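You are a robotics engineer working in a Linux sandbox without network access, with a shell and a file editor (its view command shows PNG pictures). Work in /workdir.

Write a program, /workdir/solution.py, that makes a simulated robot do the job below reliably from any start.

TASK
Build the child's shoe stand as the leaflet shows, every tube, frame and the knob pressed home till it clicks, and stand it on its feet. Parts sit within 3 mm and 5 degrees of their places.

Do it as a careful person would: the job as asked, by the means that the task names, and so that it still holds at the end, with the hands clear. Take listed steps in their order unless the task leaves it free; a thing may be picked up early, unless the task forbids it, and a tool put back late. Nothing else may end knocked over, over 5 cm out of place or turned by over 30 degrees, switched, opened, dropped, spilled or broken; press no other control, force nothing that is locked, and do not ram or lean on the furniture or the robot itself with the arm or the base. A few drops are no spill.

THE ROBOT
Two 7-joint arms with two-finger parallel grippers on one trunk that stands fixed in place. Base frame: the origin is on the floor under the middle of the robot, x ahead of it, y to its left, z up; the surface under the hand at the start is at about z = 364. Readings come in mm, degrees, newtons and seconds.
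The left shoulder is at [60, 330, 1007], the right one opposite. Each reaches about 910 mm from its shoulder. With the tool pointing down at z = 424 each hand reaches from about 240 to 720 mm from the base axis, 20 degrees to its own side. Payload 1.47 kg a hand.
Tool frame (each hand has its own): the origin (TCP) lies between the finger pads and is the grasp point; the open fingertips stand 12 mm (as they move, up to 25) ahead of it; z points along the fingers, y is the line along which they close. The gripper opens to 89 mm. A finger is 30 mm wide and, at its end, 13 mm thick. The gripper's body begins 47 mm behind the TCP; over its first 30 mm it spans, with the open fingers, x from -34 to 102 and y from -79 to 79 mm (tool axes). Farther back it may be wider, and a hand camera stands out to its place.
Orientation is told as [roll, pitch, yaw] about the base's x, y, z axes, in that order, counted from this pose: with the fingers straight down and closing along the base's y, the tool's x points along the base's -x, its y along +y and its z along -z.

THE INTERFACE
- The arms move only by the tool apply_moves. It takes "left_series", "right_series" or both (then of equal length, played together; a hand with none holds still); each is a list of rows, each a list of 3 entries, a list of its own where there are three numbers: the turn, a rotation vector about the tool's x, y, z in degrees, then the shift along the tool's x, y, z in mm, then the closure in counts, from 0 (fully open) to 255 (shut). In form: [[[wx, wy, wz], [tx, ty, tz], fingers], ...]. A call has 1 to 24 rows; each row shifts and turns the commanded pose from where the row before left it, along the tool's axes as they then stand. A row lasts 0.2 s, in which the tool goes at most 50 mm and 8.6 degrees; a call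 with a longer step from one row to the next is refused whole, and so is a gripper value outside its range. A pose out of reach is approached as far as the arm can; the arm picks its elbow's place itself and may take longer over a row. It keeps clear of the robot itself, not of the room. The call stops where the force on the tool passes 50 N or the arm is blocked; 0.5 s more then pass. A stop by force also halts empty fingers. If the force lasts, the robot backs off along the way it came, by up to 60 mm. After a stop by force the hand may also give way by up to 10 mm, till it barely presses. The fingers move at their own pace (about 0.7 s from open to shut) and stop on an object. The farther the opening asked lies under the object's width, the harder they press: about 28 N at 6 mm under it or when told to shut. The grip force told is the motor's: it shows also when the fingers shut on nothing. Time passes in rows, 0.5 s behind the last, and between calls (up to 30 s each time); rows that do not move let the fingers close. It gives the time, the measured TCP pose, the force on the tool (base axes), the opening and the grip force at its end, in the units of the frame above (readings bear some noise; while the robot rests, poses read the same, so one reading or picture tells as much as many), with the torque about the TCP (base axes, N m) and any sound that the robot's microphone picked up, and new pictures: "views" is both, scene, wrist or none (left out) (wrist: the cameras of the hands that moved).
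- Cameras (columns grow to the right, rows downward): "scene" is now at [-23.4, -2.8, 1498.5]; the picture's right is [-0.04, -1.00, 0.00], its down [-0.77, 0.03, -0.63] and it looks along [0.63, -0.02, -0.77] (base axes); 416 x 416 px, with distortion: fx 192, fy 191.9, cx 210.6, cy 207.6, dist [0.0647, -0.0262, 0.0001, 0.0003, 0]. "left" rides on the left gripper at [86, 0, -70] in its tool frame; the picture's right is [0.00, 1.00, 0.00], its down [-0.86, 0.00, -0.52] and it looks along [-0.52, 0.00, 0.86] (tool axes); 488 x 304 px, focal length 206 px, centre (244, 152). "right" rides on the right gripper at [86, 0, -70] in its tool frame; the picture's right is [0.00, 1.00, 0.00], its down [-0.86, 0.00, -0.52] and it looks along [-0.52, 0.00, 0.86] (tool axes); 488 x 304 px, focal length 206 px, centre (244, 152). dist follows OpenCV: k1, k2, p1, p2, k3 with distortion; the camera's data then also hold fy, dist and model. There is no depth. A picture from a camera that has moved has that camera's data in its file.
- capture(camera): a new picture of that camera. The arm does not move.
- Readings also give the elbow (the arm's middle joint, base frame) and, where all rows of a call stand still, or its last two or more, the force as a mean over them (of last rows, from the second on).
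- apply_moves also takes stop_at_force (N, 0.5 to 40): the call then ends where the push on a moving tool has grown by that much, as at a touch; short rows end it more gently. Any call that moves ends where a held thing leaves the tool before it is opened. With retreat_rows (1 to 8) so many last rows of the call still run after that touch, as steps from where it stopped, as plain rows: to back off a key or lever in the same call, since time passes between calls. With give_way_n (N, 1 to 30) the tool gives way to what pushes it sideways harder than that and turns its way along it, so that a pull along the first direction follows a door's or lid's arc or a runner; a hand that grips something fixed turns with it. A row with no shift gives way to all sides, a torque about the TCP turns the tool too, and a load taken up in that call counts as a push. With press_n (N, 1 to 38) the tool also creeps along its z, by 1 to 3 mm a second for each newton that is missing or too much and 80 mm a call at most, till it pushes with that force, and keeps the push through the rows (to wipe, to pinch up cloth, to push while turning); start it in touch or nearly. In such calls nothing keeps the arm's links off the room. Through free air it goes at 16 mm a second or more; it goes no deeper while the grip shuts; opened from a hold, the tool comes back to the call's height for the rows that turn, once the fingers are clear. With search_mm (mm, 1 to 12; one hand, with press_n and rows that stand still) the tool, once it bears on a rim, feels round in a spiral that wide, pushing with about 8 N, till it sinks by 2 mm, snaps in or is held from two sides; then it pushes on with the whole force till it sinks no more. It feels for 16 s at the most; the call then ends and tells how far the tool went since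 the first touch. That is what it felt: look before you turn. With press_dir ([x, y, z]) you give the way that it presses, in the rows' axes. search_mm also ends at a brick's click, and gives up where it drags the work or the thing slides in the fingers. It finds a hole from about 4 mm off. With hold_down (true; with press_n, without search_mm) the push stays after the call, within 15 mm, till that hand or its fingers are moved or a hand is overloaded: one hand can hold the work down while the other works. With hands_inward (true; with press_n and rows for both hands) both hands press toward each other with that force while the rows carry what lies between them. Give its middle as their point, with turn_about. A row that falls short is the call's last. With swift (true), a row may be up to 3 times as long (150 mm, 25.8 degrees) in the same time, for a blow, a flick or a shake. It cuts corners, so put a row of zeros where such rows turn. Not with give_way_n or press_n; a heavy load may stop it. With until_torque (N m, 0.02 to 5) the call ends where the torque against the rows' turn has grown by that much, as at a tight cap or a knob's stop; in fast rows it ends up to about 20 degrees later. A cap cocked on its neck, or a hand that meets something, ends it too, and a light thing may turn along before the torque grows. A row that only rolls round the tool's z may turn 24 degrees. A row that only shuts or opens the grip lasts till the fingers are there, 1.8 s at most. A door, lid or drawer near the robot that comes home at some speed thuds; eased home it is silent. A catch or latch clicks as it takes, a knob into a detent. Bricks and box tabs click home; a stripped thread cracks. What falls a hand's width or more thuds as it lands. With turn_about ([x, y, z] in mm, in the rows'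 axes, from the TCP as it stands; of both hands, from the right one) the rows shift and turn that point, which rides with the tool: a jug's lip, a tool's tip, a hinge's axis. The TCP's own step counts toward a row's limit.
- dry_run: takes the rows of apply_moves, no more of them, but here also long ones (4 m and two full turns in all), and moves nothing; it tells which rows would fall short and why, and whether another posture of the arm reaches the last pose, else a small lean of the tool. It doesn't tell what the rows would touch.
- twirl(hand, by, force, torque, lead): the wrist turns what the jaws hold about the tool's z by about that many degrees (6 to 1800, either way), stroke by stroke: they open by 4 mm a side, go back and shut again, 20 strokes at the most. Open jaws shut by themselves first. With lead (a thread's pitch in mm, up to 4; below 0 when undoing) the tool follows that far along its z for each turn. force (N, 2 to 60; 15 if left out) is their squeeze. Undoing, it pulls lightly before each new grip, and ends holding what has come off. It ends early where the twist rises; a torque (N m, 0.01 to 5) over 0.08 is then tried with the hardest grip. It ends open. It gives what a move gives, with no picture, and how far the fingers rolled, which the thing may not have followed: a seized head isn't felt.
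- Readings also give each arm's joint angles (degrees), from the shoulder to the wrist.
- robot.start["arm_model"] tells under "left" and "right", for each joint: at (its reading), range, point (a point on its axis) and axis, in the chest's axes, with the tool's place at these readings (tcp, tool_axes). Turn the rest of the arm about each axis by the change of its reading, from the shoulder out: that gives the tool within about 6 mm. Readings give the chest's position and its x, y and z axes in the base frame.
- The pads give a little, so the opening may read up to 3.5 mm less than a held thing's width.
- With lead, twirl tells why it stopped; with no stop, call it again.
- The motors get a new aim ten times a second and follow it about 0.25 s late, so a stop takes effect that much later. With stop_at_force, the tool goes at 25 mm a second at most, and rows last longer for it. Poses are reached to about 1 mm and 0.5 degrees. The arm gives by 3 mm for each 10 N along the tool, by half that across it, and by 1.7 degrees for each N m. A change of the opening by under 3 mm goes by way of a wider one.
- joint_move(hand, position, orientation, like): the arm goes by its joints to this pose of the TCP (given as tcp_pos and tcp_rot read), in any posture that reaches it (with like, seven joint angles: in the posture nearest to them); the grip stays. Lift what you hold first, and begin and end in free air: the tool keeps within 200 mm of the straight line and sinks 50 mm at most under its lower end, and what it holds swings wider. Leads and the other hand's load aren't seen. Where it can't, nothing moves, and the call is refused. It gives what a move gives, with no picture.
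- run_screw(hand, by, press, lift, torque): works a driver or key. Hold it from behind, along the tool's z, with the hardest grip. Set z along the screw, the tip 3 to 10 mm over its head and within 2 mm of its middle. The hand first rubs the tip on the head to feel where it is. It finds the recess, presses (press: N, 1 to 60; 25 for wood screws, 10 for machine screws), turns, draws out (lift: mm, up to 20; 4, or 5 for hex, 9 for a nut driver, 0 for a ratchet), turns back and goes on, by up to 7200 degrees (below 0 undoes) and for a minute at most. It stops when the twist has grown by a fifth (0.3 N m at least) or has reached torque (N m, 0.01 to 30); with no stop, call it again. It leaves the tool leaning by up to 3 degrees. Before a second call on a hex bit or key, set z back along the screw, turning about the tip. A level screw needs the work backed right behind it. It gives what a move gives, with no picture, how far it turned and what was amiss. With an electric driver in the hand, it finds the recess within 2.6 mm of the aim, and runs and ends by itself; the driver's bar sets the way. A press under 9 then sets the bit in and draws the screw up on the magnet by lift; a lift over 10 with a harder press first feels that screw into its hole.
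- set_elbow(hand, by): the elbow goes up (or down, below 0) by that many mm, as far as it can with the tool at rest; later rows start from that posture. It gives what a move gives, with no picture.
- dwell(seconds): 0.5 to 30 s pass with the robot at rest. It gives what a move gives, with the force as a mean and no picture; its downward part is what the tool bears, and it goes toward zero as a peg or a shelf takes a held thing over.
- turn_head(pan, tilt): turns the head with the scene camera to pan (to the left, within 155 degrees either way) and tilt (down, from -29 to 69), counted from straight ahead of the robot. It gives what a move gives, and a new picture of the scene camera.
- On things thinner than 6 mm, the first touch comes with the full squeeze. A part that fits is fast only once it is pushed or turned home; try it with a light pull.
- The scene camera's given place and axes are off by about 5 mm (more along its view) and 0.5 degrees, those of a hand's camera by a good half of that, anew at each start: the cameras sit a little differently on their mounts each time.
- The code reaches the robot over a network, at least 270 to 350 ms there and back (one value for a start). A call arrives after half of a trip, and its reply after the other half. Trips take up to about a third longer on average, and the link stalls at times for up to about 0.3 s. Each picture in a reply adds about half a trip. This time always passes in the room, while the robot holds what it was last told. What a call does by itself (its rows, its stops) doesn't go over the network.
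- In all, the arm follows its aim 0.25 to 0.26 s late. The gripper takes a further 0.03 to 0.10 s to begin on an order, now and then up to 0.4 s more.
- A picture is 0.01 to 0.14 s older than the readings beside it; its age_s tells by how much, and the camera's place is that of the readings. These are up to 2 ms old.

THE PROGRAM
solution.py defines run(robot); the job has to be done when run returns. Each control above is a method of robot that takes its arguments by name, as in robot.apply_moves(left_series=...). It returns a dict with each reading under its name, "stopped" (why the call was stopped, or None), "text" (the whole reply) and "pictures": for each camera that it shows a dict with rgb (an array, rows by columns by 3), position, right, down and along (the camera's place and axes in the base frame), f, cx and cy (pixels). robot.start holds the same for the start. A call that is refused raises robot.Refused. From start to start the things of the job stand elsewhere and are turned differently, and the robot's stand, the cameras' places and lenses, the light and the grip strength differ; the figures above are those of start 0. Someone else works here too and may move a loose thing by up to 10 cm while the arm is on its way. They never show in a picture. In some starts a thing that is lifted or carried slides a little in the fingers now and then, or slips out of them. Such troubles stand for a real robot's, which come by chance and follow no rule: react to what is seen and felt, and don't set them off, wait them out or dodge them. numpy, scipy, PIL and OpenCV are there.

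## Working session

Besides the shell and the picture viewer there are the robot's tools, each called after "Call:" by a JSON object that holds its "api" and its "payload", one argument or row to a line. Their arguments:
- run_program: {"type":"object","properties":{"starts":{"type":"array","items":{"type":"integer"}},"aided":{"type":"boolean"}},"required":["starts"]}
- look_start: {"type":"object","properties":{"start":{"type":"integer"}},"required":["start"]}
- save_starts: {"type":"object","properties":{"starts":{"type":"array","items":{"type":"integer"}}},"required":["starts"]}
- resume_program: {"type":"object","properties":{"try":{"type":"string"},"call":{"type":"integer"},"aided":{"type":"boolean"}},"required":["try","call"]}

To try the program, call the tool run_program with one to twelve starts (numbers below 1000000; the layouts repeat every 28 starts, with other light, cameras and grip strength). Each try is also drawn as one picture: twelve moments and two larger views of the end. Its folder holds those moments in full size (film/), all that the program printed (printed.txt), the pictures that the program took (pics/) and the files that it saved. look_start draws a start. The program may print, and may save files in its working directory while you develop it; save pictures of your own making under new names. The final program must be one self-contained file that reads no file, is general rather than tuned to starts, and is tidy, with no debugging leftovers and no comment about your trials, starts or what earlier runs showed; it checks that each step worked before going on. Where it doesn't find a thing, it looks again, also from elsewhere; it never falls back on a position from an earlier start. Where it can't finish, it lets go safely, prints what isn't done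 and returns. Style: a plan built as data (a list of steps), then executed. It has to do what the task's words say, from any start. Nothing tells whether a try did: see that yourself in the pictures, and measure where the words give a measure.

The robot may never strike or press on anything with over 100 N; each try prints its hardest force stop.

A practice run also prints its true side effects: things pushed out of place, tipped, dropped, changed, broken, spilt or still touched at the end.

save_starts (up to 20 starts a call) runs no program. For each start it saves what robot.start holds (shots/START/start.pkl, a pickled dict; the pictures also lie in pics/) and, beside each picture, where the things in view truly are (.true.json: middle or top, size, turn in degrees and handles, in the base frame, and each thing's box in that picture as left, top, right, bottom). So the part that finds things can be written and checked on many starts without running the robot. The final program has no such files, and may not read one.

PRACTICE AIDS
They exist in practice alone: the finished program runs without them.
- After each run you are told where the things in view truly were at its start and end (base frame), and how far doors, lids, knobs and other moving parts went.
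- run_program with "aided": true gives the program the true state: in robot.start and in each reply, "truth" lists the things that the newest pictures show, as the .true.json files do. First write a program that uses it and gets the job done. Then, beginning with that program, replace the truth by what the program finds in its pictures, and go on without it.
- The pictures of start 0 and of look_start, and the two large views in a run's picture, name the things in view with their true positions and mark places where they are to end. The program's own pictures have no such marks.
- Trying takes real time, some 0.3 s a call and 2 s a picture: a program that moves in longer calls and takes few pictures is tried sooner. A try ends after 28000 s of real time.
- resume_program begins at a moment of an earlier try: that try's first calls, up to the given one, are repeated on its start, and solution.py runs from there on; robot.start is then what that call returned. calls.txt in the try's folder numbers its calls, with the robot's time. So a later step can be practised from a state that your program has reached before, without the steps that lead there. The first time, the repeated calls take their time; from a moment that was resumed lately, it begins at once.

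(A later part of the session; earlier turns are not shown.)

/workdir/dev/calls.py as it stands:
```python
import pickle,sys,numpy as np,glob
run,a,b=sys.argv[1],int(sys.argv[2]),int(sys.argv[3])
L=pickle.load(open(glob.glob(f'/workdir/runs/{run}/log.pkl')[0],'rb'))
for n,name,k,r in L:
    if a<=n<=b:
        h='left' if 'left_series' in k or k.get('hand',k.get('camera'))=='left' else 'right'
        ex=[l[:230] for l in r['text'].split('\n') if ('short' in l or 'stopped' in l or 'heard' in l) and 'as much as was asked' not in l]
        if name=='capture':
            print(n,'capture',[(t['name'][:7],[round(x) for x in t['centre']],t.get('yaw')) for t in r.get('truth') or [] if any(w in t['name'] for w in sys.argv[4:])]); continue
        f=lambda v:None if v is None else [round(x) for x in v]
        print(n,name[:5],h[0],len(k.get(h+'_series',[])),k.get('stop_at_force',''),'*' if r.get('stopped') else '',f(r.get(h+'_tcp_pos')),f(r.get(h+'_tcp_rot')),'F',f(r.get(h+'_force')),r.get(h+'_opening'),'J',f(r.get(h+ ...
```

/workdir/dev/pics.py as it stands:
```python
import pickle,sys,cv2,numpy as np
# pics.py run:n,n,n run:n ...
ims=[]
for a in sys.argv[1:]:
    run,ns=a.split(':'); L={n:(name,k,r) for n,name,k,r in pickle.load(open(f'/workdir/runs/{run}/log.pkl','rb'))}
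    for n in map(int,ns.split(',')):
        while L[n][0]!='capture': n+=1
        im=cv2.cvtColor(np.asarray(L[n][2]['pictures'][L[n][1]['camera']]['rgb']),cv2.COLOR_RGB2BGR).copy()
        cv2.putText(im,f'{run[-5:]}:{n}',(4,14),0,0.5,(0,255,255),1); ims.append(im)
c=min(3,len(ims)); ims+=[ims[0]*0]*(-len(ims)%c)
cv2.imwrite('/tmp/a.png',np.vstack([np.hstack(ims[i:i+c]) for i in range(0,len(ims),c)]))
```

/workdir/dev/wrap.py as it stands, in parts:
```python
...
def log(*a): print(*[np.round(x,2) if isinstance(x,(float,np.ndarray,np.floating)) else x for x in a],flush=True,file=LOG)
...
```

Call:
{"api": "run_program", "payload": {
  "starts": [50020,50021,50022,50025,50026,50029,50032,50033,50034,50035,50036,50037],
  "aided": true
}}

```text
start 50020: the program ran to its end; ended at 405 s after 206 calls; force stops 0; side effects: none; picture: runs/021_start50020/film.png
truly, at the start (base frame, mm): blue side frame middle [686.0, 11.0, 750.0], turned -95.0 degrees; shelf tube middle [674.0, 204.0, 815.0], turned -87.0 degrees; shelf tube middle [672.0, 251.0, 815.0], turned -87.0 degrees; shelf tube middle [670.0, 298.0, 815.0], turned -87.0 degrees; shelf tube middle [667.0, 345.0, 815.0], turned -87.0 degrees; handrail tube middle [665.0, 392.0, 815.0], turned -87.0 degrees; white middle frame middle [852.0, 239.0, 755.0], turned -95.0 degrees; shelf tube middle [669.0, -178.0, 815.0], turned -93.0 degrees; shelf tube middle [667.0, -225.0, 815.0], turned -93.0 degrees; shelf tube middle [664.0, -272.0, 815.0], turned -93.0 degrees; shelf tube middle [661.0, -319.0, 815.0], turned -93.0 degrees; handrail tube middle [659.0, -366.0, 815.0], turned -93.0 degrees; red side frame middle [815.0, -240.0, 755.0], turned -95.0 degrees; hanging knob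 middle [598.0, -258.0, 782.0], turned -128.0 degrees
truly, at the end (base frame, mm): blue side frame middle [652.0, -1.0, 750.0], turned 179.0 degrees; shelf tube middle [731.0, -51.0, 818.0], turned 26.0 degrees; shelf tube middle [733.0, 45.0, 818.0], turned -174.0 degrees; shelf tube middle [616.0, -48.0, 818.0], turned -132.0 degrees; shelf tube middle [667.0, 345.0, 815.0], turned -87.0 degrees; handrail tube middle [665.0, 392.0, 815.0], turned -87.0 degrees; white middle frame middle [852.0, 239.0, 755.0], turned -95.0 degrees; shelf tube middle [669.0, -178.0, 815.0], turned -93.0 degrees; shelf tube middle [667.0, -225.0, 815.0], turned -93.0 degrees; shelf tube middle [664.0, -272.0, 815.0], turned -93.0 degrees; shelf tube middle [661.0, -319.0, 815.0], turned -93.0 degrees; handrail tube middle [659.0, -366.0, 815.0], turned -93.0 degrees; red side frame middle [815.0, -240.0, 755.0], turned -95.0 degrees; hanging knob middle [598.0, -258.0, 782.0], turned -128.0 degrees; parts board middle [634.0, -270.0, 753.0], turned -93.0 degrees; parts board middle [639.0, 296.0, 753.0], turned -87.0 degrees
The shoe stand is built and stands on its feet.

start 50021: the program ran to its end; ended at 476 s after 276 calls; force stops 0; side effects: none; picture: runs/021_start50021/film.png
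truly, at the start (base frame, mm): blue side frame middle [681.0, 7.0, 750.0], turned -90.0 degrees; shelf tube middle [640.0, 204.0, 815.0], turned -95.0 degrees; shelf tube middle [644.0, 251.0, 815.0], turned -95.0 degrees; shelf tube middle [648.0, 298.0, 815.0], turned -95.0 degrees; shelf tube middle [652.0, 345.0, 815.0], turned -95.0 degrees; handrail tube middle [656.0, 391.0, 815.0], turned -95.0 degrees; white middle frame middle [828.0, 247.0, 755.0], turned -90.0 degrees; shelf tube middle [667.0, -180.0, 815.0], turned -90.0 degrees; shelf tube middle [667.0, -227.0, 815.0], turned -90.0 degrees; shelf tube middle [667.0, -274.0, 815.0], turned -90.0 degrees; shelf tube middle [666.0, -321.0, 815.0], turned -90.0 degrees; handrail tube middle [666.0, -368.0, 815.0], turned -90.0 degrees; red side frame middle [830.0, -233.0, 755.0], turned -90.0 degrees; hanging knob middle [602.0, -314.0, 782.0], turned 179.0 degrees
truly, at the end (base frame, mm): blue side frame middle [650.0, 7.0, 750.0], turned 179.0 degrees; shelf tube middle [729.0, -43.0, 818.0], turned -179.0 degrees; shelf tube middle [731.0, 53.0, 818.0], turned 78.0 degrees; shelf tube middle [614.0, -40.0, 818.0], turned 175.0 degrees; shelf tube middle [616.0, 56.0, 818.0], turned -137.0 degrees; handrail tube middle [656.0, 391.0, 815.0], turned -95.0 degrees; white middle frame middle [828.0, 247.0, 755.0], turned -90.0 degrees; shelf tube middle [667.0, -180.0, 815.0], turned -90.0 degrees; shelf tube middle [667.0, -227.0, 815.0], turned -90.0 degrees; shelf tube middle [667.0, -274.0, 815.0], turned -90.0 degrees; shelf tube middle [666.0, -321.0, 815.0], turned -90.0 degrees; handrail tube middle [666.0, -368.0, 815.0], turned -90.0 degrees; red side frame middle [830.0, -233.0, 755.0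], turned -90.0 degrees; hanging knob middle [602.0, -314.0, 782.0], turned 179.0 degrees; parts board middle [618.0, 300.0, 753.0], turned -95.0 degrees; parts board middle [637.0, -274.0, 753.0], turned -90.0 degrees
The shoe stand is built and stands on its feet.

start 50022: the program ran to its end; ended at 373 s after 190 calls; force stops 0; side effects: none; picture: runs/021_start50022/film.png
truly, at the start (base frame, mm): blue side frame middle [681.0, -8.0, 750.0], turned 176.0 degrees; shelf tube middle [664.0, 198.0, 815.0], turned -89.0 degrees; shelf tube middle [663.0, 245.0, 815.0], turned -89.0 degrees; shelf tube middle [662.0, 292.0, 815.0], turned -89.0 degrees; shelf tube middle [660.0, 339.0, 815.0], turned -89.0 degrees; handrail tube middle [659.0, 386.0, 815.0], turned -89.0 degrees; white middle frame middle [859.0, 272.0, 755.0], turned 89.0 degrees; shelf tube middle [671.0, -194.0, 815.0], turned -87.0 degrees; shelf tube middle [673.0, -241.0, 815.0], turned -87.0 degrees; shelf tube middle [675.0, -288.0, 815.0], turned -87.0 degrees; shelf tube middle [678.0, -335.0, 815.0], turned -87.0 degrees; handrail tube middle [680.0, -382.0, 815.0], turned -87.0 degrees; red side frame middle [823.0, -270.0, 755.0], turned 92.0 degrees; hanging knob middle [598.0, -202.0, 782.0], turned -22.0 degrees; parts board middle [645.0, -290.0, 753.0], turned -87.0 degrees
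truly, at the end (base frame, mm): blue side frame middle [649.0, 2.0, 750.0], turned 179.0 degrees; shelf tube middle [729.0, -47.0, 818.0], turned -66.0 degrees; shelf tube middle [730.0, 49.0, 818.0], turned -173.0 degrees; shelf tube middle [662.0, 292.0, 815.0], turned -89.0 degrees; shelf tube middle [660.0, 339.0, 815.0], turned -89.0 degrees; handrail tube middle [659.0, 386.0, 815.0], turned -89.0 degrees; white middle frame middle [859.0, 272.0, 755.0], turned 89.0 degrees; shelf tube middle [671.0, -194.0, 815.0], turned -87.0 degrees; shelf tube middle [675.0, -288.0, 815.0], turned -87.0 degrees; shelf tube middle [678.0, -335.0, 815.0], turned -87.0 degrees; handrail tube middle [680.0, -382.0, 815.0], turned -87.0 degrees; red side frame middle [823.0, -270.0, 755.0], turned 92.0 degrees; hanging knob middle [598.0, -202.0, 782.0], turned -22.0 degrees; parts board middle [632.0, 291.0, 753.0], turned -89.0 degrees; leaflet middle [1063.0, 23.0, 873.0], turned -90.0 degrees; parts board middle [645.0, -290.0, 753.0], turned -87.0 degrees
The shoe stand is built and stands on its feet.

start 50025: the program ran to its end; ended at 269 s after 138 calls; force stops 0; side effects: none; picture: runs/021_start50025/film.png
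truly, at the start (base frame, mm): blue side frame middle [722.0, 105.0, 750.0], turned -94.0 degrees; shelf tube middle [699.0, 298.0, 815.0], turned -97.0 degrees; shelf tube middle [705.0, 344.0, 815.0], turned -97.0 degrees; shelf tube middle [710.0, 391.0, 815.0], turned -97.0 degrees; shelf tube middle [716.0, 438.0, 815.0], turned -97.0 degrees; handrail tube middle [722.0, 484.0, 815.0], turned -97.0 degrees; white middle frame middle [887.0, 334.0, 755.0], turned -94.0 degrees; shelf tube middle [710.0, -81.0, 815.0], turned -90.0 degrees; shelf tube middle [710.0, -128.0, 815.0], turned -90.0 degrees; shelf tube middle [710.0, -175.0, 815.0], turned -90.0 degrees; shelf tube middle [710.0, -222.0, 815.0], turned -90.0 degrees; handrail tube middle [710.0, -269.0, 815.0], turned -90.0 degrees; red side frame middle [852.0, -145.0, 755.0], turned -94.0 degrees; hanging knob middle [664.0, -81.0, 782.0], turned 155.0 degrees
truly, at the end (base frame, mm): blue side frame middle [693.0, 99.0, 750.0], turned -180.0 degrees; shelf tube middle [773.0, 51.0, 818.0], turned -178.0 degrees; shelf tube middle [772.0, 147.0, 818.0], turned -93.0 degrees; shelf tube middle [710.0, 391.0, 815.0], turned -97.0 degrees; shelf tube middle [716.0, 438.0, 815.0], turned -97.0 degrees; handrail tube middle [722.0, 484.0, 815.0], turned -97.0 degrees; white middle frame middle [887.0, 334.0, 755.0], turned -94.0 degrees; red side frame middle [852.0, -145.0, 755.0], turned -94.0 degrees; parts board middle [681.0, 395.0, 753.0], turned -97.0 degrees; leaflet middle [1112.0, 101.0, 873.0], turned -91.0 degrees; parts board middle [680.0, -175.0, 753.0], turned -90.0 degrees
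The shoe stand is built and stands on its feet.

start 50026: the program ran to its end; ended at 405 s after 205 calls; force stops 0; side effects: none; picture: runs/021_start50026/film.png
truly, at the start (base frame, mm): blue side frame middle [660.0, 5.0, 750.0], turned -90.0 degrees; shelf tube middle [673.0, 205.0, 815.0], turned -82.0 degrees; shelf tube middle [667.0, 251.0, 815.0], turned -82.0 degrees; shelf tube middle [661.0, 298.0, 815.0], turned -82.0 degrees; shelf tube middle [654.0, 345.0, 815.0], turned -82.0 degrees; handrail tube middle [648.0, 391.0, 815.0], turned -82.0 degrees; white middle frame middle [808.0, 245.0, 755.0], turned -90.0 degrees; shelf tube middle [660.0, -181.0, 815.0], turned -90.0 degrees; shelf tube middle [660.0, -228.0, 815.0], turned -90.0 degrees; shelf tube middle [660.0, -275.0, 815.0], turned -90.0 degrees; shelf tube middle [660.0, -322.0, 815.0], turned -90.0 degrees; handrail tube middle [660.0, -369.0, 815.0], turned -90.0 degrees; red side frame middle [864.0, -335.0, 755.0], turned 164.0 degrees; hanging knob middle [592.0, -305.0, 782.0], turned 73.0 degrees
truly, at the end (base frame, mm): blue side frame middle [649.0, -1.0, 750.0], turned -180.0 degrees; shelf tube middle [729.0, -49.0, 818.0], turned 19.0 degrees; shelf tube middle [729.0, 47.0, 818.0], turned -173.0 degrees; shelf tube middle [614.0, -49.0, 818.0], turned -103.0 degrees; shelf tube middle [654.0, 344.0, 815.0], turned -82.0 degrees; handrail tube middle [648.0, 391.0, 815.0], turned -82.0 degrees; white middle frame middle [808.0, 245.0, 755.0], turned -90.0 degrees; shelf tube middle [660.0, -181.0, 815.0], turned -90.0 degrees; shelf tube middle [660.0, -228.0, 815.0], turned -90.0 degrees; shelf tube middle [660.0, -275.0, 815.0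], turned -90.0 degrees; shelf tube middle [660.0, -322.0, 815.0], turned -90.0 degrees; handrail tube middle [660.0, -369.0, 815.0], turned -90.0 degrees; red side frame middle [864.0, -335.0, 755.0], turned 164.0 degrees; hanging knob middle [592.0, -305.0, 782.0], turned 73.0 degrees; parts board middle [630.0, -275.0, 753.0], turned -90.0 degrees; parts board middle [631.0, 294.0, 753.0], turned -82.0 degrees
The shoe stand is built and stands on its feet.

start 50029: the program ran to its end; ended at 368 s after 180 calls; force stops 0; side effects: none; picture: runs/021_start50029/film.png
truly, at the start (base frame, mm): blue side frame middle [673.0, 4.0, 750.0], turned -87.0 degrees; shelf tube middle [634.0, 197.0, 815.0], turned -99.0 degrees; shelf tube middle [641.0, 243.0, 815.0], turned -99.0 degrees; shelf tube middle [649.0, 289.0, 815.0], turned -99.0 degrees; shelf tube middle [656.0, 336.0, 815.0], turned -99.0 degrees; handrail tube middle [664.0, 382.0, 815.0], turned -99.0 degrees; white middle frame middle [806.0, 253.0, 755.0], turned -87.0 degrees; shelf tube middle [654.0, -182.0, 815.0], turned -87.0 degrees; shelf tube middle [657.0, -229.0, 815.0], turned -87.0 degrees; shelf tube middle [659.0, -276.0, 815.0], turned -87.0 degrees; shelf tube middle [662.0, -323.0, 815.0], turned -87.0 degrees; handrail tube middle [664.0, -370.0, 815.0], turned -87.0 degrees; red side frame middle [836.0, -226.0, 755.0], turned -87.0 degrees; hanging knob middle [625.0, -329.0, 782.0], turned -91.0 degrees
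truly, at the end (base frame, mm): blue side frame middle [648.0, 9.0, 750.0], turned 180.0 degrees; shelf tube middle [727.0, -39.0, 818.0], turned 122.0 degrees; shelf tube middle [728.0, 57.0, 818.0], turned -31.0 degrees; shelf tube middle [649.0, 289.0, 815.0], turned -99.0 degrees; shelf tube middle [656.0, 336.0, 815.0], turned -99.0 degrees; handrail tube middle [664.0, 382.0, 815.0], turned -99.0 degrees; white middle frame middle [807.0, 253.0, 755.0], turned -86.0 degrees; shelf tube middle [654.0, -182.0, 815.0], turned -87.0 degrees; shelf tube middle [657.0, -229.0, 815.0], turned -87.0 degrees; shelf tube middle [659.0, -276.0, 815.0], turned -87.0 degrees; shelf tube middle [662.0, -323.0, 815.0], turned -87.0 degrees; handrail tube middle [664.0, -370.0, 815.0], turned -87.0 degrees; red side frame middle [836.0, -226.0, 755.0], turned -87.0 degrees; parts board middle [619.0, 294.0, 753.0], turned -99.0 degrees; leaflet middle [1046.0, 20.0, 873.0], turned -91.0 degrees; parts board middle [629.0, -277.0, 753.0], turned -87.0 degrees
The shoe stand is built and stands on its feet.

start 50032: the program ran to its end; ended at 157 s after 71 calls; force stops 0; side effects: none; picture: runs/021_start50032/film.png
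truly, at the start (base frame, mm): blue side frame middle [663.0, 40.0, 750.0], turned -85.0 degrees; shelf tube middle [646.0, 242.0, 815.0], turned -86.0 degrees; shelf tube middle [643.0, 288.0, 815.0], turned -86.0 degrees; shelf tube middle [639.0, 335.0, 815.0], turned -86.0 degrees; shelf tube middle [636.0, 382.0, 815.0], turned -86.0 degrees; handrail tube middle [633.0, 429.0, 815.0], turned -86.0 degrees; white middle frame middle [830.0, 357.0, 755.0], turned 107.0 degrees; shelf tube middle [671.0, -135.0, 815.0], turned -91.0 degrees; shelf tube middle [671.0, -182.0, 815.0], turned -91.0 degrees; shelf tube middle [670.0, -229.0, 815.0], turned -91.0 degrees; shelf tube middle [670.0, -276.0, 815.0], turned -91.0 degrees; handrail tube middle [669.0, -323.0, 815.0], turned -91.0 degrees; red side frame middle [833.0, -185.0, 755.0], turned -85.0 degrees; hanging knob middle [601.0, -126.0, 782.0], turned 94.0 degrees
truly, at the end (base frame, mm): blue side frame middle [644.0, 43.0, 750.0], turned 180.0 degrees; shelf tube middle [646.0, 242.0, 815.0], turned -86.0 degrees; shelf tube middle [643.0, 288.0, 815.0], turned -86.0 degrees; shelf tube middle [639.0, 335.0, 815.0], turned -86.0 degrees; shelf tube middle [636.0, 382.0, 815.0], turned -86.0 degrees; handrail tube middle [633.0, 429.0, 815.0], turned -86.0 degrees; white middle frame middle [830.0, 357.0, 755.0], turned 107.0 degrees; shelf tube middle [671.0, -135.0, 815.0], turned -91.0 degrees; shelf tube middle [671.0, -182.0, 815.0], turned -91.0 degrees; shelf tube middle [670.0, -229.0, 815.0], turned -91.0 degrees; shelf tube middle [670.0, -276.0, 815.0], turned -91.0 degrees; handrail tube middle [669.0, -323.0, 815.0], turned -91.0 degrees; red side frame middle [833.0, -185.0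, 755.0], turned -85.0 degrees; hanging knob middle [601.0, -126.0, 782.0], turned 94.0 degrees; parts board middle [640.0, -229.0, 753.0], turned -91.0 degrees; parts board middle [609.0, 333.0, 753.0], turned -86.0 degrees
The shoe stand is built and stands on its feet.

start 50033: the program ran to its end; ended at 159 s after 73 calls; force stops 0; side effects: none; picture: runs/021_start50033/film.png
truly, at the start (base frame, mm): blue side frame middle [656.0, 9.0, 750.0], turned -83.0 degrees; shelf tube middle [650.0, 196.0, 815.0], turned -89.0 degrees; shelf tube middle [649.0, 243.0, 815.0], turned -89.0 degrees; shelf tube middle [648.0, 290.0, 815.0], turned -89.0 degrees; shelf tube middle [647.0, 337.0, 815.0], turned -89.0 degrees; handrail tube middle [646.0, 384.0, 815.0], turned -89.0 degrees; white middle frame middle [793.0, 285.0, 755.0], turned 91.0 degrees; shelf tube middle [656.0, -182.0, 815.0], turned -86.0 degrees; shelf tube middle [659.0, -229.0, 815.0], turned -86.0 degrees; shelf tube middle [663.0, -276.0, 815.0], turned -86.0 degrees; shelf tube middle [666.0, -323.0, 815.0], turned -86.0 degrees; handrail tube middle [669.0, -369.0, 815.0], turned -86.0 degrees; red side frame middle [834.0, -340.0, 755.0], turned 83.0 degrees; hanging knob middle [595.0, -210.0, 782.0], turned -86.0 degrees
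truly, at the end (base frame, mm): blue side frame middle [645.0, 7.0, 750.0], turned 180.0 degrees; shelf tube middle [650.0, 196.0, 815.0], turned -89.0 degrees; shelf tube middle [649.0, 243.0, 815.0], turned -89.0 degrees; shelf tube middle [648.0, 290.0, 815.0], turned -89.0 degrees; shelf tube middle [647.0, 337.0, 815.0], turned -89.0 degrees; handrail tube middle [646.0, 384.0, 815.0], turned -89.0 degrees; white middle frame middle [793.0, 285.0, 755.0], turned 91.0 degrees; shelf tube middle [656.0, -182.0, 815.0], turned -86.0 degrees; shelf tube middle [659.0, -229.0, 815.0], turned -86.0 degrees; shelf tube middle [663.0, -276.0, 815.0], turned -86.0 degrees; shelf tube middle [666.0, -323.0, 815.0], turned -86.0 degrees; handrail tube middle [669.0, -369.0, 815.0], turned -86.0 degrees; red side frame middle [834.0, -340.0, 755.0], turned 83.0 degrees; hanging knob middle [595.0, -210.0, 782.0], turned -86.0 degrees; parts board middle [618.0, 289.0, 753.0], turned -89.0 degrees; parts board middle [633.0, -278.0, 753.0], turned -86.0 degrees
The shoe stand is built and stands on its feet.

start 50034: the program ran to its end; ended at 161 s after 73 calls; force stops 0; side effects: none; picture: runs/021_start50034/film.png
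truly, at the start (base frame, mm): blue side frame middle [694.0, -77.0, 750.0], turned -92.0 degrees; shelf tube middle [662.0, 102.0, 815.0], turned -93.0 degrees; shelf tube middle [665.0, 148.0, 815.0], turned -93.0 degrees; shelf tube middle [667.0, 195.0, 815.0], turned -93.0 degrees; shelf tube middle [670.0, 242.0, 815.0], turned -93.0 degrees; handrail tube middle [672.0, 289.0, 815.0], turned -93.0 degrees; white middle frame middle [850.0, 158.0, 755.0], turned -92.0 degrees; shelf tube middle [656.0, -273.0, 815.0], turned -84.0 degrees; shelf tube middle [660.0, -319.0, 815.0], turned -84.0 degrees; shelf tube middle [665.0, -366.0, 815.0], turned -84.0 degrees; shelf tube middle [670.0, -413.0, 815.0], turned -84.0 degrees; handrail tube middle [675.0, -460.0, 815.0], turned -84.0 degrees; red side frame middle [835.0, -321.0, 755.0], turned -92.0 degrees; hanging knob middle [593.0, -375.0, 782.0], turned 142.0 degrees; parts board middle [635.0, -369.0, 753.0], turned -84.0 degrees
truly, at the end (base frame, mm): blue side frame middle [646.0, -35.0, 750.0], turned 180.0 degrees; shelf tube middle [662.0, 102.0, 815.0], turned -93.0 degrees; shelf tube middle [665.0, 148.0, 815.0], turned -93.0 degrees; shelf tube middle [667.0, 195.0, 815.0], turned -93.0 degrees; shelf tube middle [670.0, 242.0, 815.0], turned -93.0 degrees; handrail tube middle [672.0, 289.0, 815.0], turned -93.0 degrees; white middle frame middle [850.0, 158.0, 755.0], turned -92.0 degrees; shelf tube middle [656.0, -273.0, 815.0], turned -84.0 degrees; shelf tube middle [660.0, -319.0, 815.0], turned -84.0 degrees; shelf tube middle [665.0, -366.0, 815.0], turned -84.0 degrees; shelf tube middle [670.0, -413.0, 815.0], turned -84.0 degrees; handrail tube middle [675.0, -460.0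, 815.0], turned -84.0 degrees; red side frame middle [835.0, -321.0, 755.0], turned -92.0 degrees; hanging knob middle [593.0, -375.0, 782.0], turned 142.0 degrees; parts board middle [637.0, 197.0, 753.0], turned -93.0 degrees; parts board middle [635.0, -369.0, 753.0], turned -84.0 degrees
The shoe stand is built and stands on its feet.

start 50035: the program ran to its end; ended at 318 s after 161 calls; force stops 0; side effects: none; picture: runs/021_start50035/film.png
truly, at the start (base frame, mm): blue side frame middle [705.0, -78.0, 750.0], turned -88.0 degrees; shelf tube middle [660.0, 97.0, 815.0], turned -88.0 degrees; shelf tube middle [658.0, 144.0, 815.0], turned -88.0 degrees; shelf tube middle [656.0, 191.0, 815.0], turned -88.0 degrees; shelf tube middle [655.0, 238.0, 815.0], turned -88.0 degrees; handrail tube middle [653.0, 285.0, 815.0], turned -88.0 degrees; white middle frame middle [846.0, 167.0, 755.0], turned -88.0 degrees; shelf tube middle [663.0, -275.0, 815.0], turned -88.0 degrees; shelf tube middle [664.0, -322.0, 815.0], turned -88.0 degrees; shelf tube middle [665.0, -368.0, 815.0], turned -88.0 degrees; shelf tube middle [666.0, -415.0, 815.0], turned -88.0 degrees; handrail tube middle [668.0, -462.0, 815.0], turned -88.0 degrees; red side frame middle [859.0, -313.0, 755.0], turned -88.0 degrees; hanging knob middle [620.0, -452.0, 782.0], turned -12.0 degrees
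truly, at the end (base frame, mm): blue side frame middle [691.0, -40.0, 750.0], turned 0.0 degrees; shelf tube middle [727.0, -88.0, 818.0], turned 169.0 degrees; shelf tube middle [658.0, 144.0, 815.0], turned -88.0 degrees; shelf tube middle [656.0, 191.0, 815.0], turned -88.0 degrees; shelf tube middle [655.0, 238.0, 815.0], turned -88.0 degrees; handrail tube middle [653.0, 285.0, 815.0], turned -88.0 degrees; white middle frame middle [846.0, 167.0, 755.0], turned -88.0 degrees; shelf tube middle [663.0, -275.0, 815.0], turned -88.0 degrees; shelf tube middle [664.0, -322.0, 815.0], turned -88.0 degrees; shelf tube middle [665.0, -368.0, 815.0], turned -88.0 degrees; shelf tube middle [666.0, -415.0, 815.0], turned -88.0 degrees; handrail tube middle [668.0, -462.0, 815.0], turned -88.0 degrees; red side frame middle [859.0, -313.0, 755.0], turned -88.0 degrees; hanging knob middle [620.0, -452.0, 782.0], turned -12.0 degrees; leaflet middle [1060.0, -95.0, 873.0], turned -90.0 degrees; parts board middle [635.0, -369.0, 753.0], turned -88.0 degrees
The shoe stand is built and stands on its feet.

start 50036: the program ran to its end; ended at 258 s after 132 calls; force stops 0; side effects: none; picture: runs/021_start50036/film.png
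truly, at the start (base frame, mm): blue side frame middle [671.0, 3.0, 750.0], turned -90.0 degrees; shelf tube middle [651.0, 175.0, 815.0], turned -88.0 degrees; shelf tube middle [650.0, 222.0, 815.0], turned -88.0 degrees; shelf tube middle [648.0, 269.0, 815.0], turned -88.0 degrees; shelf tube middle [647.0, 316.0, 815.0], turned -88.0 degrees; handrail tube middle [646.0, 363.0, 815.0], turned -88.0 degrees; white middle frame middle [820.0, 243.0, 755.0], turned -90.0 degrees; shelf tube middle [678.0, -177.0, 815.0], turned -95.0 degrees; shelf tube middle [674.0, -223.0, 815.0], turned -95.0 degrees; shelf tube middle [671.0, -270.0, 815.0], turned -95.0 degrees; shelf tube middle [667.0, -317.0, 815.0], turned -95.0 degrees; handrail tube middle [663.0, -364.0, 815.0], turned -95.0 degrees; red side frame middle [844.0, -315.0, 755.0], turned -101.0 degrees; hanging knob middle [600.0, -360.0, 782.0], turned -34.0 degrees
truly, at the end (base frame, mm): blue side frame middle [648.0, 0.0, 750.0], turned 179.0 degrees; shelf tube middle [727.0, -50.0, 818.0], turned -180.0 degrees; shelf tube middle [728.0, 46.0, 818.0], turned -176.0 degrees; shelf tube middle [648.0, 269.0, 815.0], turned -88.0 degrees; shelf tube middle [647.0, 316.0, 815.0], turned -88.0 degrees; handrail tube middle [646.0, 363.0, 815.0], turned -88.0 degrees; white middle frame middle [820.0, 243.0, 755.0], turned -90.0 degrees; shelf tube middle [678.0, -177.0, 815.0], turned -95.0 degrees; shelf tube middle [674.0, -223.0, 815.0], turned -95.0 degrees; shelf tube middle [671.0, -270.0, 815.0], turned -95.0 degrees; shelf tube middle [667.0, -317.0, 815.0], turned -95.0 degrees; handrail tube middle [663.0, -364.0, 815.0], turned -95.0 degrees; red side frame middle [844.0, -315.0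, 755.0], turned -101.0 degrees; parts board middle [618.0, 268.0, 753.0], turned -88.0 degrees; leaflet middle [1063.0, 18.0, 873.0], turned -89.0 degrees; parts board middle [641.0, -268.0, 753.0], turned -95.0 degrees
The shoe stand is built and stands on its feet.

start 50037: the program ran to its end; ended at 269 s after 138 calls; force stops 0; side effects: none; picture: runs/021_start50037/film.png
truly, at the start (base frame, mm): blue side frame middle [631.0, -15.0, 750.0], turned -93.0 degrees; shelf tube middle [643.0, 203.0, 815.0], turned -84.0 degrees; shelf tube middle [638.0, 250.0, 815.0], turned -84.0 degrees; shelf tube middle [632.0, 297.0, 815.0], turned -84.0 degrees; shelf tube middle [627.0, 344.0, 815.0], turned -84.0 degrees; handrail tube middle [622.0, 390.0, 815.0], turned -84.0 degrees; white middle frame middle [791.0, 217.0, 755.0], turned -93.0 degrees; shelf tube middle [642.0, -192.0, 815.0], turned -75.0 degrees; shelf tube middle [654.0, -238.0, 815.0], turned -75.0 degrees; shelf tube middle [666.0, -283.0, 815.0], turned -75.0 degrees; shelf tube middle [678.0, -329.0, 815.0], turned -75.0 degrees; handrail tube middle [690.0, -374.0, 815.0], turned -75.0 degrees; red side frame middle [837.0, -237.0, 755.0], turned 95.0 degrees; hanging knob middle [610.0, -235.0, 782.0], turned 84.0 degrees
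truly, at the end (base frame, mm): blue side frame middle [642.0, -21.0, 750.0], turned -179.0 degrees; shelf tube middle [722.0, -67.0, 818.0], turned -138.0 degrees; shelf tube middle [638.0, 250.0, 815.0], turned -84.0 degrees; shelf tube middle [632.0, 297.0, 815.0], turned -84.0 degrees; shelf tube middle [627.0, 344.0, 815.0], turned -84.0 degrees; handrail tube middle [622.0, 390.0, 815.0], turned -84.0 degrees; white middle frame middle [791.0, 217.0, 755.0], turned -93.0 degrees; shelf tube middle [642.0, -192.0, 815.0], turned -75.0 degrees; shelf tube middle [654.0, -238.0, 815.0], turned -75.0 degrees; shelf tube middle [666.0, -283.0, 815.0], turned -75.0 degrees; shelf tube middle [678.0, -329.0, 815.0], turned -75.0 degrees; handrail tube middle [690.0, -374.0, 815.0], turned -75.0 degrees; red side frame middle [837.0, -237.0, 755.0], turned 95.0 degrees; hanging knob middle [610.0, -235.0, 782.0], turned 84.0 degrees; parts board middle [637.0, -291.0, 753.0], turned -75.0 degrees; leaflet middle [1060.0, 5.0, 873.0], turned -90.0 degrees
The shoe stand is built and stands on its feet.
```

```bash
cd /workdir; cat > dev/story.sh <<'E'
for r in "$@"; do echo "--- $r"; awk '/^==/{on=0; hdr=$0} /DROP|LEAN|TROUBLE/{if(!on){print hdr; on=1}} on' $r/log.txt | grep -v "   see \|recover \|heard: snap\|^==.*end" | grep -v "${X:-slanted\|took\|  press }" | sed 's/  */ /g' | cut -c1-${W:-150}; done
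E
W=190 bash dev/story.sh runs/021_start5002*
```

```text
--- runs/021_start50020
== 2 press a lower shelf tube into the blue frame call 46 t 101.0 160
DROP shelf call 56 row 11 of 18
TROUBLE 57 a shelf tube slipped from the fingers
 unwind left [-52.6, 12.9, 62.9, 138.9, 8.6, -5.8, -24.5] True
 find shelf [700.58 78.15 742.5 ] [689.93 -4.79 745.99 61.01 -72.34 -20.53] 191 0.64
 pickup right (14, 0, 15) 29.0 at [638 -51 756] off [ 1 -1 0] lean 82/82 at [638 -51 756] off [ 1 -1 0] lean 82/82
 handover 13.0 12.6 [-0.61 -0.08 -1.11 -0.1 -0.18 0.01] [-1.2 -2. 0.4] [-33.9, -12.6, 47.3, 123.8, 100.5, 51.0, -109.8] [6.1, 15.2, 12.0, 71.4, 37.2, 74.8, -6.1]
== 4 press an upper shelf tube into the blue frame call 135 t 275.8 415
DROP shelf call 146 row 11 of 18
TROUBLE 147 a shelf tube slipped from the fingers
 find shelf [641.58 126.23 742.5 ] [ 634.84 -8.54 784.61 -128.06 64.37 122.31] 140 0.65
 pickup right (70, 0, 15) 29.0 at [609 -71 766] off [ 2 -2 -2] lean 75/78 at [611 -71 762] off [2 0 2] lean 77/78
 handover 12.9 12.6 [ 3.06 0.38 -0.36 -0.15 0.07 -0.25] [ 0.1 -0.4 -0.2] [-3.4, -7.9, 32.4, 114.0, 55.3, 21.9, -73.6] [22.3, 8.4, -7.5, 82.5, 47.2, 67.7, -26.5]
end 206 596
--- runs/021_start50021
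== 3 press the other lower shelf tube into the blue frame call 64 t 133.2 211
DROP shelf call 75 row 4 of 13
TROUBLE 76 a shelf tube slipped from the fingers
 find shelf [685.46 151.65 742.5 ] [ 692.88 194.29 746.78 -20.24 82.2 -104.21] 204 0.68
 pickup left (54, 0, 15) 29.0 at [700 125 756] off [ 0 0 -1] lean 83/82 at [701 125 755] off [ 0 -1 0] lean 82/82
 handover 12.8 12.7 [ 1.1 -1.04 -2.88 -0.31 0.02 0.31] [ 1.8 -2.2 0. ] [-62.8, 44.9, 104.6, 114.4, -26.6, 23.5, -19.5] [7.5, 13.9, 10.3, 73.1, 37.5, 73.7, -6.0]
== 5 press the other upper shelf tube into the blue frame call 151 t 276.5 430
DROP shelf call 162 row 1 of 13
TROUBLE 163 a shelf tube slipped from the fingers
 find shelf [634.8 199.71 742.5 ] None
 find shelf [612. 212. 740.] None
 unwind left [-135.6, -43.8, 133.2, 87.6, 51.9, 34.3, -30.5] True
 find shelf [824. 212. 740.] None
 find shelf [612. 6. 740.] None
 find shelf [612. 418. 740.] None
 find shelf [824. 6. 740.] None
 find shelf [824. 418. 740.] [ 785.7 368.09 755.83 30.78 78.23 -138.32] 156 0.68
 pickup left (62, 0, 0) 29.0 at [718 356 768] off [-1 -1 -1] lean 80/80 at [718 356 769] off [-1 -1 -2] lean 80/80
 handover 12.6 12.8 [-1.21 1.59 -2.05 -0.01 -0.11 0.05] [ 1. -1.4 0. ] [-60.3, 51.8, 106.3, 113.7, -42.0, 27.3, -7.9] [4.0, 13.6, 13.5, 74.4, 39.1, 74.5, -7.1]
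 # 274 STOP stopped in row 3 (right hand): it sank and bears again, or is held from two sides; the commanded pose is now the measured one
 search [ 0.96 1.95 -1.07] [-1.3 -0.7 0.6] 1 ank and bears again, or is held from two sides; the commanded pose is now the measured one
end 276 740
--- runs/021_start50022
== 2 press a lower shelf tube into the blue frame call 47 t 107.9 185
DROP shelf call 56 row 10 of 17
TROUBLE 57 a shelf tube slipped from the fingers
 unwind left [-46.9, 10.5, 63.7, 136.3, 48.9, -4.5, -59.2] True
 find shelf [696.21 75.39 742.5 ] None
 find shelf [612. 8. 740.] [559.65 -94.53 746.5 29.26 90. 0. ] 219 0.86
 pickup left (54, 0, 15) 29.0 at [ 621 -129 746] off [-1 -1 0] lean 90/90 at [ 621 -128 747] off [-1 -2 0] lean 90/90
 handover 12.9 12.8 [-0.01 1.14 0.78 -0.24 -0.03 -0.08] [ 0.7 -0.3 -0.6] [-60.3, 51.9, 106.0, 113.5, -41.2, 27.6, -9.2] [3.0, 14.2, 12.5, 76.3, 44.5, 74.0, -9.6]
== 3 press the other lower shelf tube into the blue frame call 123 t 253.9 408
DROP shelf call 134 row 4 of 14
TROUBLE 135 a shelf tube slipped from the fingers
 find shelf [697.07 147.95 742.5 ] [ 650.4 179.79 778.34 -131.39 75.48 133.88] 177 0.66
 pickup left (54, 0, 15) 29.0 at [644 111 767] off [ 0 -1 -2] lean 80/83 at [643 111 766] off [ 0 0 -1] lean 82/83
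 handover 12.7 12.9 [-0.74 1.21 -0.21 0.14 0.19 0.08] [ 2.6 -1.6 -0.2] [-62.1, 51.4, 100.6, 124.1, -26.9, 1.7, -25.4] [26.2, 14.4, -14.3, 73.2, 45.7, 77.1, -10.4]
end 190 596
--- runs/021_start50025
== 2 press a lower shelf tube into the blue frame call 47 t 105.4 162
DROP shelf call 56 row 10 of 17
TROUBLE 59 the left arm did not get there (out of reach)
== 3 press the other lower shelf tube into the blue frame call 70 t 148.6 238
DROP shelf call 78 row 7 of 14
TROUBLE 79 a shelf tube slipped from the fingers
 find shelf [740.92 245.45 742.5 ] [ 728.88 208.52 771.39 -165.26 78.72 116.92] 191 0.72
 pickup left (30, 0, 15) 29.0 at [743 141 758] off [-2 -1 -2] lean 79/82 at [743 141 758] off [-2 -1 -2] lean 79/82
 handover 12.6 12.8 [-0.53 0.89 0.49 0.11 -0.13 -0.32] [ 1.2 -2.2 -0.5] [-72.9, 40.2, 109.8, 121.8, -12.5, 19.8, -14.8] [10.4, 4.4, 6.0, 96.4, 60.8, 51.8, -11.9]
 find blue [692.61 97.92 740. ] [ 692.65 97.16 740. 0. 0. -179.34] 248 0.77
end 138 427
--- runs/021_start50026
== 2 press a lower shelf tube into the blue frame call 49 t 107.6 172
DROP shelf call 58 row 2 of 15
TROUBLE 59 a shelf tube slipped from the fingers
 unwind left [-55.1, 13.7, 64.8, 139.6, 5.7, -6.4, -23.1] True
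 find shelf [700.52 77.99 742.5 ] [ 689.15 155.4 744.63 -11. 77.42 -113.85] 176 0.7
 pickup right (38, 0, 15) 29.0 at [674 89 760] off [-1 0 0] lean 78/79 at [674 89 759] off [-1 0 1] lean 78/79
 handover 13.1 13.1 [-0.29 0.27 0.97 0.13 0.25 -0.06] [-1. -1. 0.5] [-71.9, 32.0, 110.7, 121.4, 66.9, 9.9, -101.2] [5.6, 13.6, 10.3, 75.7, 42.8, 73.8, -9.6]
== 4 press an upper shelf tube into the blue frame call 136 t 280.9 420
DROP shelf call 144 row 7 of 16
TROUBLE 145 a shelf tube slipped from the fingers
 find shelf [636.51 124.11 742.5 ] [ 580.56 158.05 744.51 -44.53 73.71 -131.36] 195 0.7
 pickup left (54, 0, 15) 29.0 at [586 90 759] off [0 0 0] lean 78/79 at [586 90 759] off [0 0 0] lean 78/79
 handover 12.9 13.0 [-0.86 0.05 1.79 -0.04 0.13 0.16] [ 0.6 0. -0.3] [-1.6, -8.4, 30.5, 116.4, 59.6, 20.9, -78.6] [7.8, 7.3, 8.2, 85.4, 46.9, 65.7, -27.6]
end 205 597
--- runs/021_start50029
== 2 press a lower shelf tube into the blue frame call 48 t 108.5 190
DROP shelf call 56 row 7 of 14
TROUBLE 57 a shelf tube slipped from the fingers
 unwind left [-52.9, 12.0, 52.0, 152.6, -25.4, -29.9, -0.1] True
 find shelf [678.41 78.52 742.5 ] [ 701.18 53.53 766.72 -113.74 64.53 -152.01] 138 0.64
 pickup left (70, 0, 30) 29.0 at [754 9 755] off [-1 0 1] lean 80/82 at [753 9 756] off [0 0 0] lean 79/82
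 handover 12.8 12.6 [-0.07 -0.43 0.86 -0.22 0.07 0.31] [-0.9 0.9 -0.3] [-60.3, 52.1, 100.7, 120.9, -32.4, 4.2, -20.2] [1.1, 15.0, 11.0, 79.9, 56.2, 75.6, -13.1]
== 3 press the other lower shelf tube into the blue frame call 114 t 242.9 392
DROP shelf call 125 row 9 of 16
TROUBLE 126 a shelf tube slipped from the fingers
 find shelf [682.94 150.31 742.5 ] [698.26 232.32 746.5 69.49 90. 0. ] 195 0.69
 pickup left (38, 0, 0) 29.0 at [723 167 746] off [-1 0 0] lean 90/90 at [723 166 747] off [-1 0 0] lean 89/90
 handover 13.1 12.4 [-0.79 2.53 -0.55 0.19 0.07 0.46] [ 2.2 -3. -0.3] [-72.0, 32.5, 105.9, 122.6, -43.3, 10.4, -4.2] [7.1, 6.1, 10.4, 86.4, 42.3, 63.4, -26.1]
end 180 584
```

```bash
cd /workdir; W=150 X="  press " bash dev/story.sh runs/021_start50035; W=150 bash dev/story.sh runs/021_start5003[23467]
```

```text
--- runs/021_start50035
== 1 lay the blue frame in front call 32 t 70.8 118
DROP blue call 47 row 0 of 7
== 2 press a lower shelf tube into the blue frame call 51 t 115.5 203
DROP shelf call 64 row 12 of 19
TROUBLE 65 a shelf tube slipped from the fingers
 took shelf 0.0 [-0.26 -0.2 0.78 -0.06 -0.1 0.1 ]
 took shelf 12.6 [ 0.18 -0.15 0.39 0.2 -0.2 0.01]
 regrip 11.9
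 # 97 STOP stopped in row 8 (right hand): the held thing left the tool; the commanded pose is now the measured one
TROUBLE 98 a shelf tube slipped from the fingers
 took shelf 0.0 [-0.65 0.63 0.38 -0.07 -0.1 0.3 ]
 took shelf 0.0 [ 1.16 0.64 -0.43 0.2 0. 0.21]
 slanted 149 0.56 [ 665.48 -38.29 746.46 -41.59 76.83 -150.64]
 find shelf [709.97 -43.19 741.25] None
 slanted 179 0.63 [664.92 -37.58 745.02 46.1 72.16 -61.42]
 find shelf [612. -94. 740.] [664.92 -37.58 745.02 46.1 72.16 -61.42] 179 0.63
 pickup right (38, 0, 15) 29.0 at [ 643 -102 760] off [-1 1 -2] lean 78/80 at [ 643 -102 760] off [-1 1 -2] lean 78/80
 took shelf 12.7 [ 0.37 0.59 -0.52 0.14 0.1 -0.14]
 handover 12.9 12.7 [ 0.89 -1.44 1.31 0.52 0.21 0.08] [1.4 2.8 0.5] [-115.6, 9.7, 139.5, 120.2, 90.6, 34.3, -109.3] [-8.1, 10.1, 27.1, 83.3, 41.1, 64.
end 161 496
--- runs/021_start50032
== 1 lay the blue frame in front call 32 t 74.8 140
DROP blue call 41 row 9 of 16
TROUBLE 42 the blue frame slipped from the fingers
 find blue [641.62 42.72 740. ] [ 647.29 40.99 740. 0. 0. -147.68] 1124 0.82
 plan left [35. -0.32 30.15] 90.0 20.0 4 [643. 42.71 740. 0. 0. 180. ]
 in hand [-0.02 -0.35 0.17 -0.19 -0.05 -0.03] 488 0.84 11.8
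 in hand [-0.11 -0.01 0.2 0.02 0.05 0.1 ] 456 0.78 11.8
end 71 279
--- runs/021_start50033
== 1 lay the blue frame in front call 32 t 75.8 138
DROP blue call 43 row 12 of 19
TROUBLE 44 the blue frame slipped from the fingers
 find blue [642.96 5.44 740. ] [ 645.39 5.23 740. 0. 0. -167.75] 1175 0.87
 plan left [35. -0.32 30.15] 90.0 20.0 4 [643. 5.78 740. 0. 0. 180. ]
 in hand [-0.31 0.01 0.65 0.02 -0.26 -0.07] 435 0.74 12.2
 in hand [-0.13 -0.06 0.03 -0.05 0.08 0.09] 444 0.76 12.2
end 73 272
--- runs/021_start50034
== 1 lay the blue frame in front call 32 t 73.5 115
DROP blue call 41 row 13 of 20
 # 41 ['heard: thud']
TROUBLE 42 the blue frame slipped from the fingers
 find blue [648.12 -36.5 740. ] [649.11 -31.8 740. 0. 0. 177. ] 1141 0.88
 plan left [35. -0.32 30.15] 90.0 20.0 4 [647. -36.37 740. 0. 0. 180. ]
 in hand [-0.18 -0.58 0.43 0.09 -0.21 -0.11] 474 0.83 11.9
 in hand [-0.02 -0.02 -0.03 -0.11 -0. 0.05] 482 0.84 11.9
end 73 238
--- runs/021_start50036
== 1 lay the blue frame in front call 32 t 72.1 107
DROP blue call 46 row 0 of 7
== 3 press the other lower shelf tube into the blue frame call 67 t 134.7 206
DROP shelf call 75 row 9 of 16
TROUBLE 76 a shelf tube slipped from the fingers
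 unwind left [-78.4, 13.6, 74.9, 142.6, -38.7, -6.5, 14.1] True
 find shelf [689.57 134.41 742.5 ] [760.03 149.4 746.5 55.04 90. 0. ] 188 0.85
 pickup left (70, 0, 30) 22.0 at [800 92 746] off [-1 0 0] lean 90/90 at [800 93 746] off [0 0 0] lean 89/90
 handover 12.8 12.8 [-0.51 -0.03 -0.21 0.23 0.08 0.07] [ 0. 0.2 -0.2] [-61.7, 48.0, 102.5, 121.7, -17.4, 3.4, -31.0] [1.5, 14.7, 13.2, 76.5, 46.5, 74.
end 132 387
--- runs/021_start50037
== 1 lay the blue frame in front call 32 t 73.5 120
DROP blue call 46 row 0 of 7
== 2 press a lower shelf tube into the blue frame call 50 t 108.1 168
DROP shelf call 59 row 6 of 15
TROUBLE 60 a shelf tube slipped from the fingers
 unwind left [-43.2, 9.9, 41.6, 150.8, -31.3, -29.5, 6.8] True
 find shelf [680.18 69.14 742.5 ] None
 find shelf [608. 4. 740.] None
 find shelf [608. 212. 740.] [ 669.77 66.1 770.23 -138.65 73.74 139.26] 124 0.64
 pickup left (54, 0, 15) 29.0 at [678 -2 756] off [ 0 2 -2] lean 78/83 at [680 -2 751] off [0 0 3] lean 82/83
 handover 12.4 12.8 [-2.05 -0.86 0.86 0.2 0.03 -0.16] [-2.2 1.6 1.1] [-120.6, 7.4, 144.9, 117.3, 88.9, 34.1, -104.9] [2.1, 14.0, 16.9, 74.4, 37.2, 72.
end 138 406
```

```bash
cd /workdir; sed -n '/^== 1 /,/^== 3/p' runs/021_start50035/log.txt | cut -c1-150 | head -48; python dev/calls.py 021_start50035 46 100 blue | grep capture; python dev/calls.py 021_start50025 55 69 | cut -c1-200
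```

```text
== 1 lay the blue frame in front call 32 t 70.8 118
  plan right [35.   -0.32 30.15] 90.0 20.0 4 [647.  -39.8 740.    0.    0.  180. ]
   see blue 55 0.1 [-3.08  3.36  4.81]
   spotted blue 189 0.76 [ -39.83  -96.15 -175.09]
  plan right [35.    0.32 30.15] 270.0 20.0 4 [647.  -39.8 740.    0.    0.  180. ]
   see blue 412 0.72 [ 0.36 -0.66 -0.07]
  took blue 12.0 [-0.8  -0.38 -0.7   0.12  0.   -0.06]
  in hand [-0.46  0.13  0.79 -0.03 -0.03 -0.07] 392 0.67 12.0
  in hand [-0.06 -0.22  0.35 -0.43 -0.05  0.  ] 354 0.6 12.0
DROP blue call 47 row 0 of 7
   see blue 374 0.75 [0.15 0.55 0.16]
== 2 press a lower shelf tube into the blue frame call 51 t 115.5 203
   see left 167 1.0 [ 0.19 -0.46 -0.02]
  took shelf 12.9 [ 0.21 -0.01 -0.7  -0.    0.    0.  ]
DROP shelf call 64 row 12 of 19
TROUBLE 65 a shelf tube slipped from the fingers
  recover shelf 0.1 [727.81 -88.27 921.71 179.8  -29.8  -31.9 ]
   see left 182 1.0 [ 0.12 -0.09  0.01]
  took shelf 0.0 [-0.26 -0.2   0.78 -0.06 -0.1   0.1 ]
   see blue 261 0.77 [-0.19  0.69  0.05]
  took shelf 12.6 [ 0.18 -0.15  0.39  0.2  -0.2   0.01]
   see blue 209 0.79 [-0.14  0.94 -0.18]
  press 10 [-1.05  1.64  1.6 ] [0.4 0.6 0.2] 12.5 0
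  press 20 [2.45 3.14 1.3 ] [ 0.6 -0.1  2. ] 12.2 0
  regrip 11.9
   # 97 STOP stopped in row 8 (right hand): the held thing left the tool; the commanded pose is now the measured one
  press 20 [ -0.45  -0.46 -22.1 ] [-0.7  0.5 -0.1] 0.0 0
TROUBLE 98 a shelf tube slipped from the fingers
  recover shelf 0.0 [ 726.88  -90.68  900.62 -179.4   -24.6    19.2 ]
   see left 180 1.0 [-0.14  0.17  0.03]
  took shelf 0.0 [-0.65  0.63  0.38 -0.07 -0.1   0.3 ]
   see blue 255 0.74 [-1.19  0.63  0.4 ]
  took shelf 0.0 [ 1.16  0.64 -0.43  0.2   0.    0.21]
     slanted 149 0.56 [ 665.48  -38.29  746.46  -41.59   76.83 -150.64]
  find shelf [709.97 -43.19 741.25] None
     slanted 179 0.63 [664.92 -37.58 745.02  46.1   72.16 -61.42]
  find shelf [612. -94. 740.] [664.92 -37.58 745.02  46.1   72.16 -61.42] 179 0.63
  pickup right (38, 0, 15) 29.0 at [ 643 -102  760] off [-1  1 -2] lean 78/80 at [ 643 -102  760] off [-1  1 -2] lean 78/80
  took shelf 12.7 [ 0.37  0.59 -0.52  0.14  0.1  -0.14]
  handover 12.9 12.7 [ 0.89 -1.44  1.31  0.52  0.21  0.08] [1.4 2.8 0.5] [-115.6, 9.7, 139.5, 120.2, 90.6, 34.3, -109.3] [-8.1, 10.1, 27.1, 83.3, 41.1
   see blue 63 0.77 [-0.69 -2.38 -0.57]
   # 159 ['heard: snap']
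  press 10 [ 0.91 -0.61 -1.98] [0.2 0.5 1.6] 12.9 1
end 161 496
51 capture [('blue si', [691, -40, 750], 0.0)]
56 capture [('blue si', [691, -40, 750], 0.0)]
66 capture [('blue si', [691, -40, 750], 0.0)]
73 capture [('blue si', [691, -40, 750], 0.0)]
82 capture [('blue si', [691, -40, 750], 0.0)]
90 capture [('blue si', [691, -41, 750], 0.0)]
99 capture [('blue si', [692, -41, 750], 0.0)]
55 dry_r l 3   None None F None None J None
56 apply l 17   [774, 48, 922] [0, 25, 158] F [0, 0, 1] 12.9 J [0, 52, 37, 64, -37, 48, 17]
57 dwell r 0   [469, -479, 1100] [0, 20, 160] F [0, 1, 0] 88.8 J [-19, -24, -1, 125, -1, 59, 1]
58 capture []
59 apply l 2   [778, 51, 913] [0, 26, 159] F [1, 0, 13] 12.9 J [0, 52, 36, 65, -38, 46, 18]
60 capture []
61 apply l 14   [473, 482, 1092] [0, 19, -160] F [0, 0, 0] 12.7 J [-50, -25, 25, 124, 14, 60, -11]
62 dry_r l 3   None None F None None J None
63 apply l 16   [773, 51, 924] [0, 25, 158] F [0, 0, 0] 12.7 J [-1, 52, 40, 64, -39, 49, 17]
64 capture []
65 apply l 2   [775, 51, 901] [0, 25, 159] F [-1, -1, 4] 12.7 J [-1, 54, 38, 65, -40, 47, 18] heard: snap
66 apply l 1   [775, 51, 901] [0, 25, 159] F [0, 0, 7] 12.7 J [-1, 54, 38, 66, -40, 46, 19]
67 apply l 1   [775, 50, 901] [0, 25, 159] F [0, 1, 11] 12.7 J [-1, 54, 38, 65, -40, 46, 18]
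68 apply l 14 10 * [774, 50, 900] [0, 25, 159] F [0, 0, 1] 12.7 J [-1, 54, 38, 66, -40, 46, 18]
69 apply l 1   [774, 49, 900] [0, 25, 158] F [0, 0, 0] 44.8 J [-1, 54, 38, 65, -39, 47, 17]
```

```bash
cd /workdir; python dev/pics.py 021_start50035:45,50,60,72,85,100
```

```text
(no output)
```

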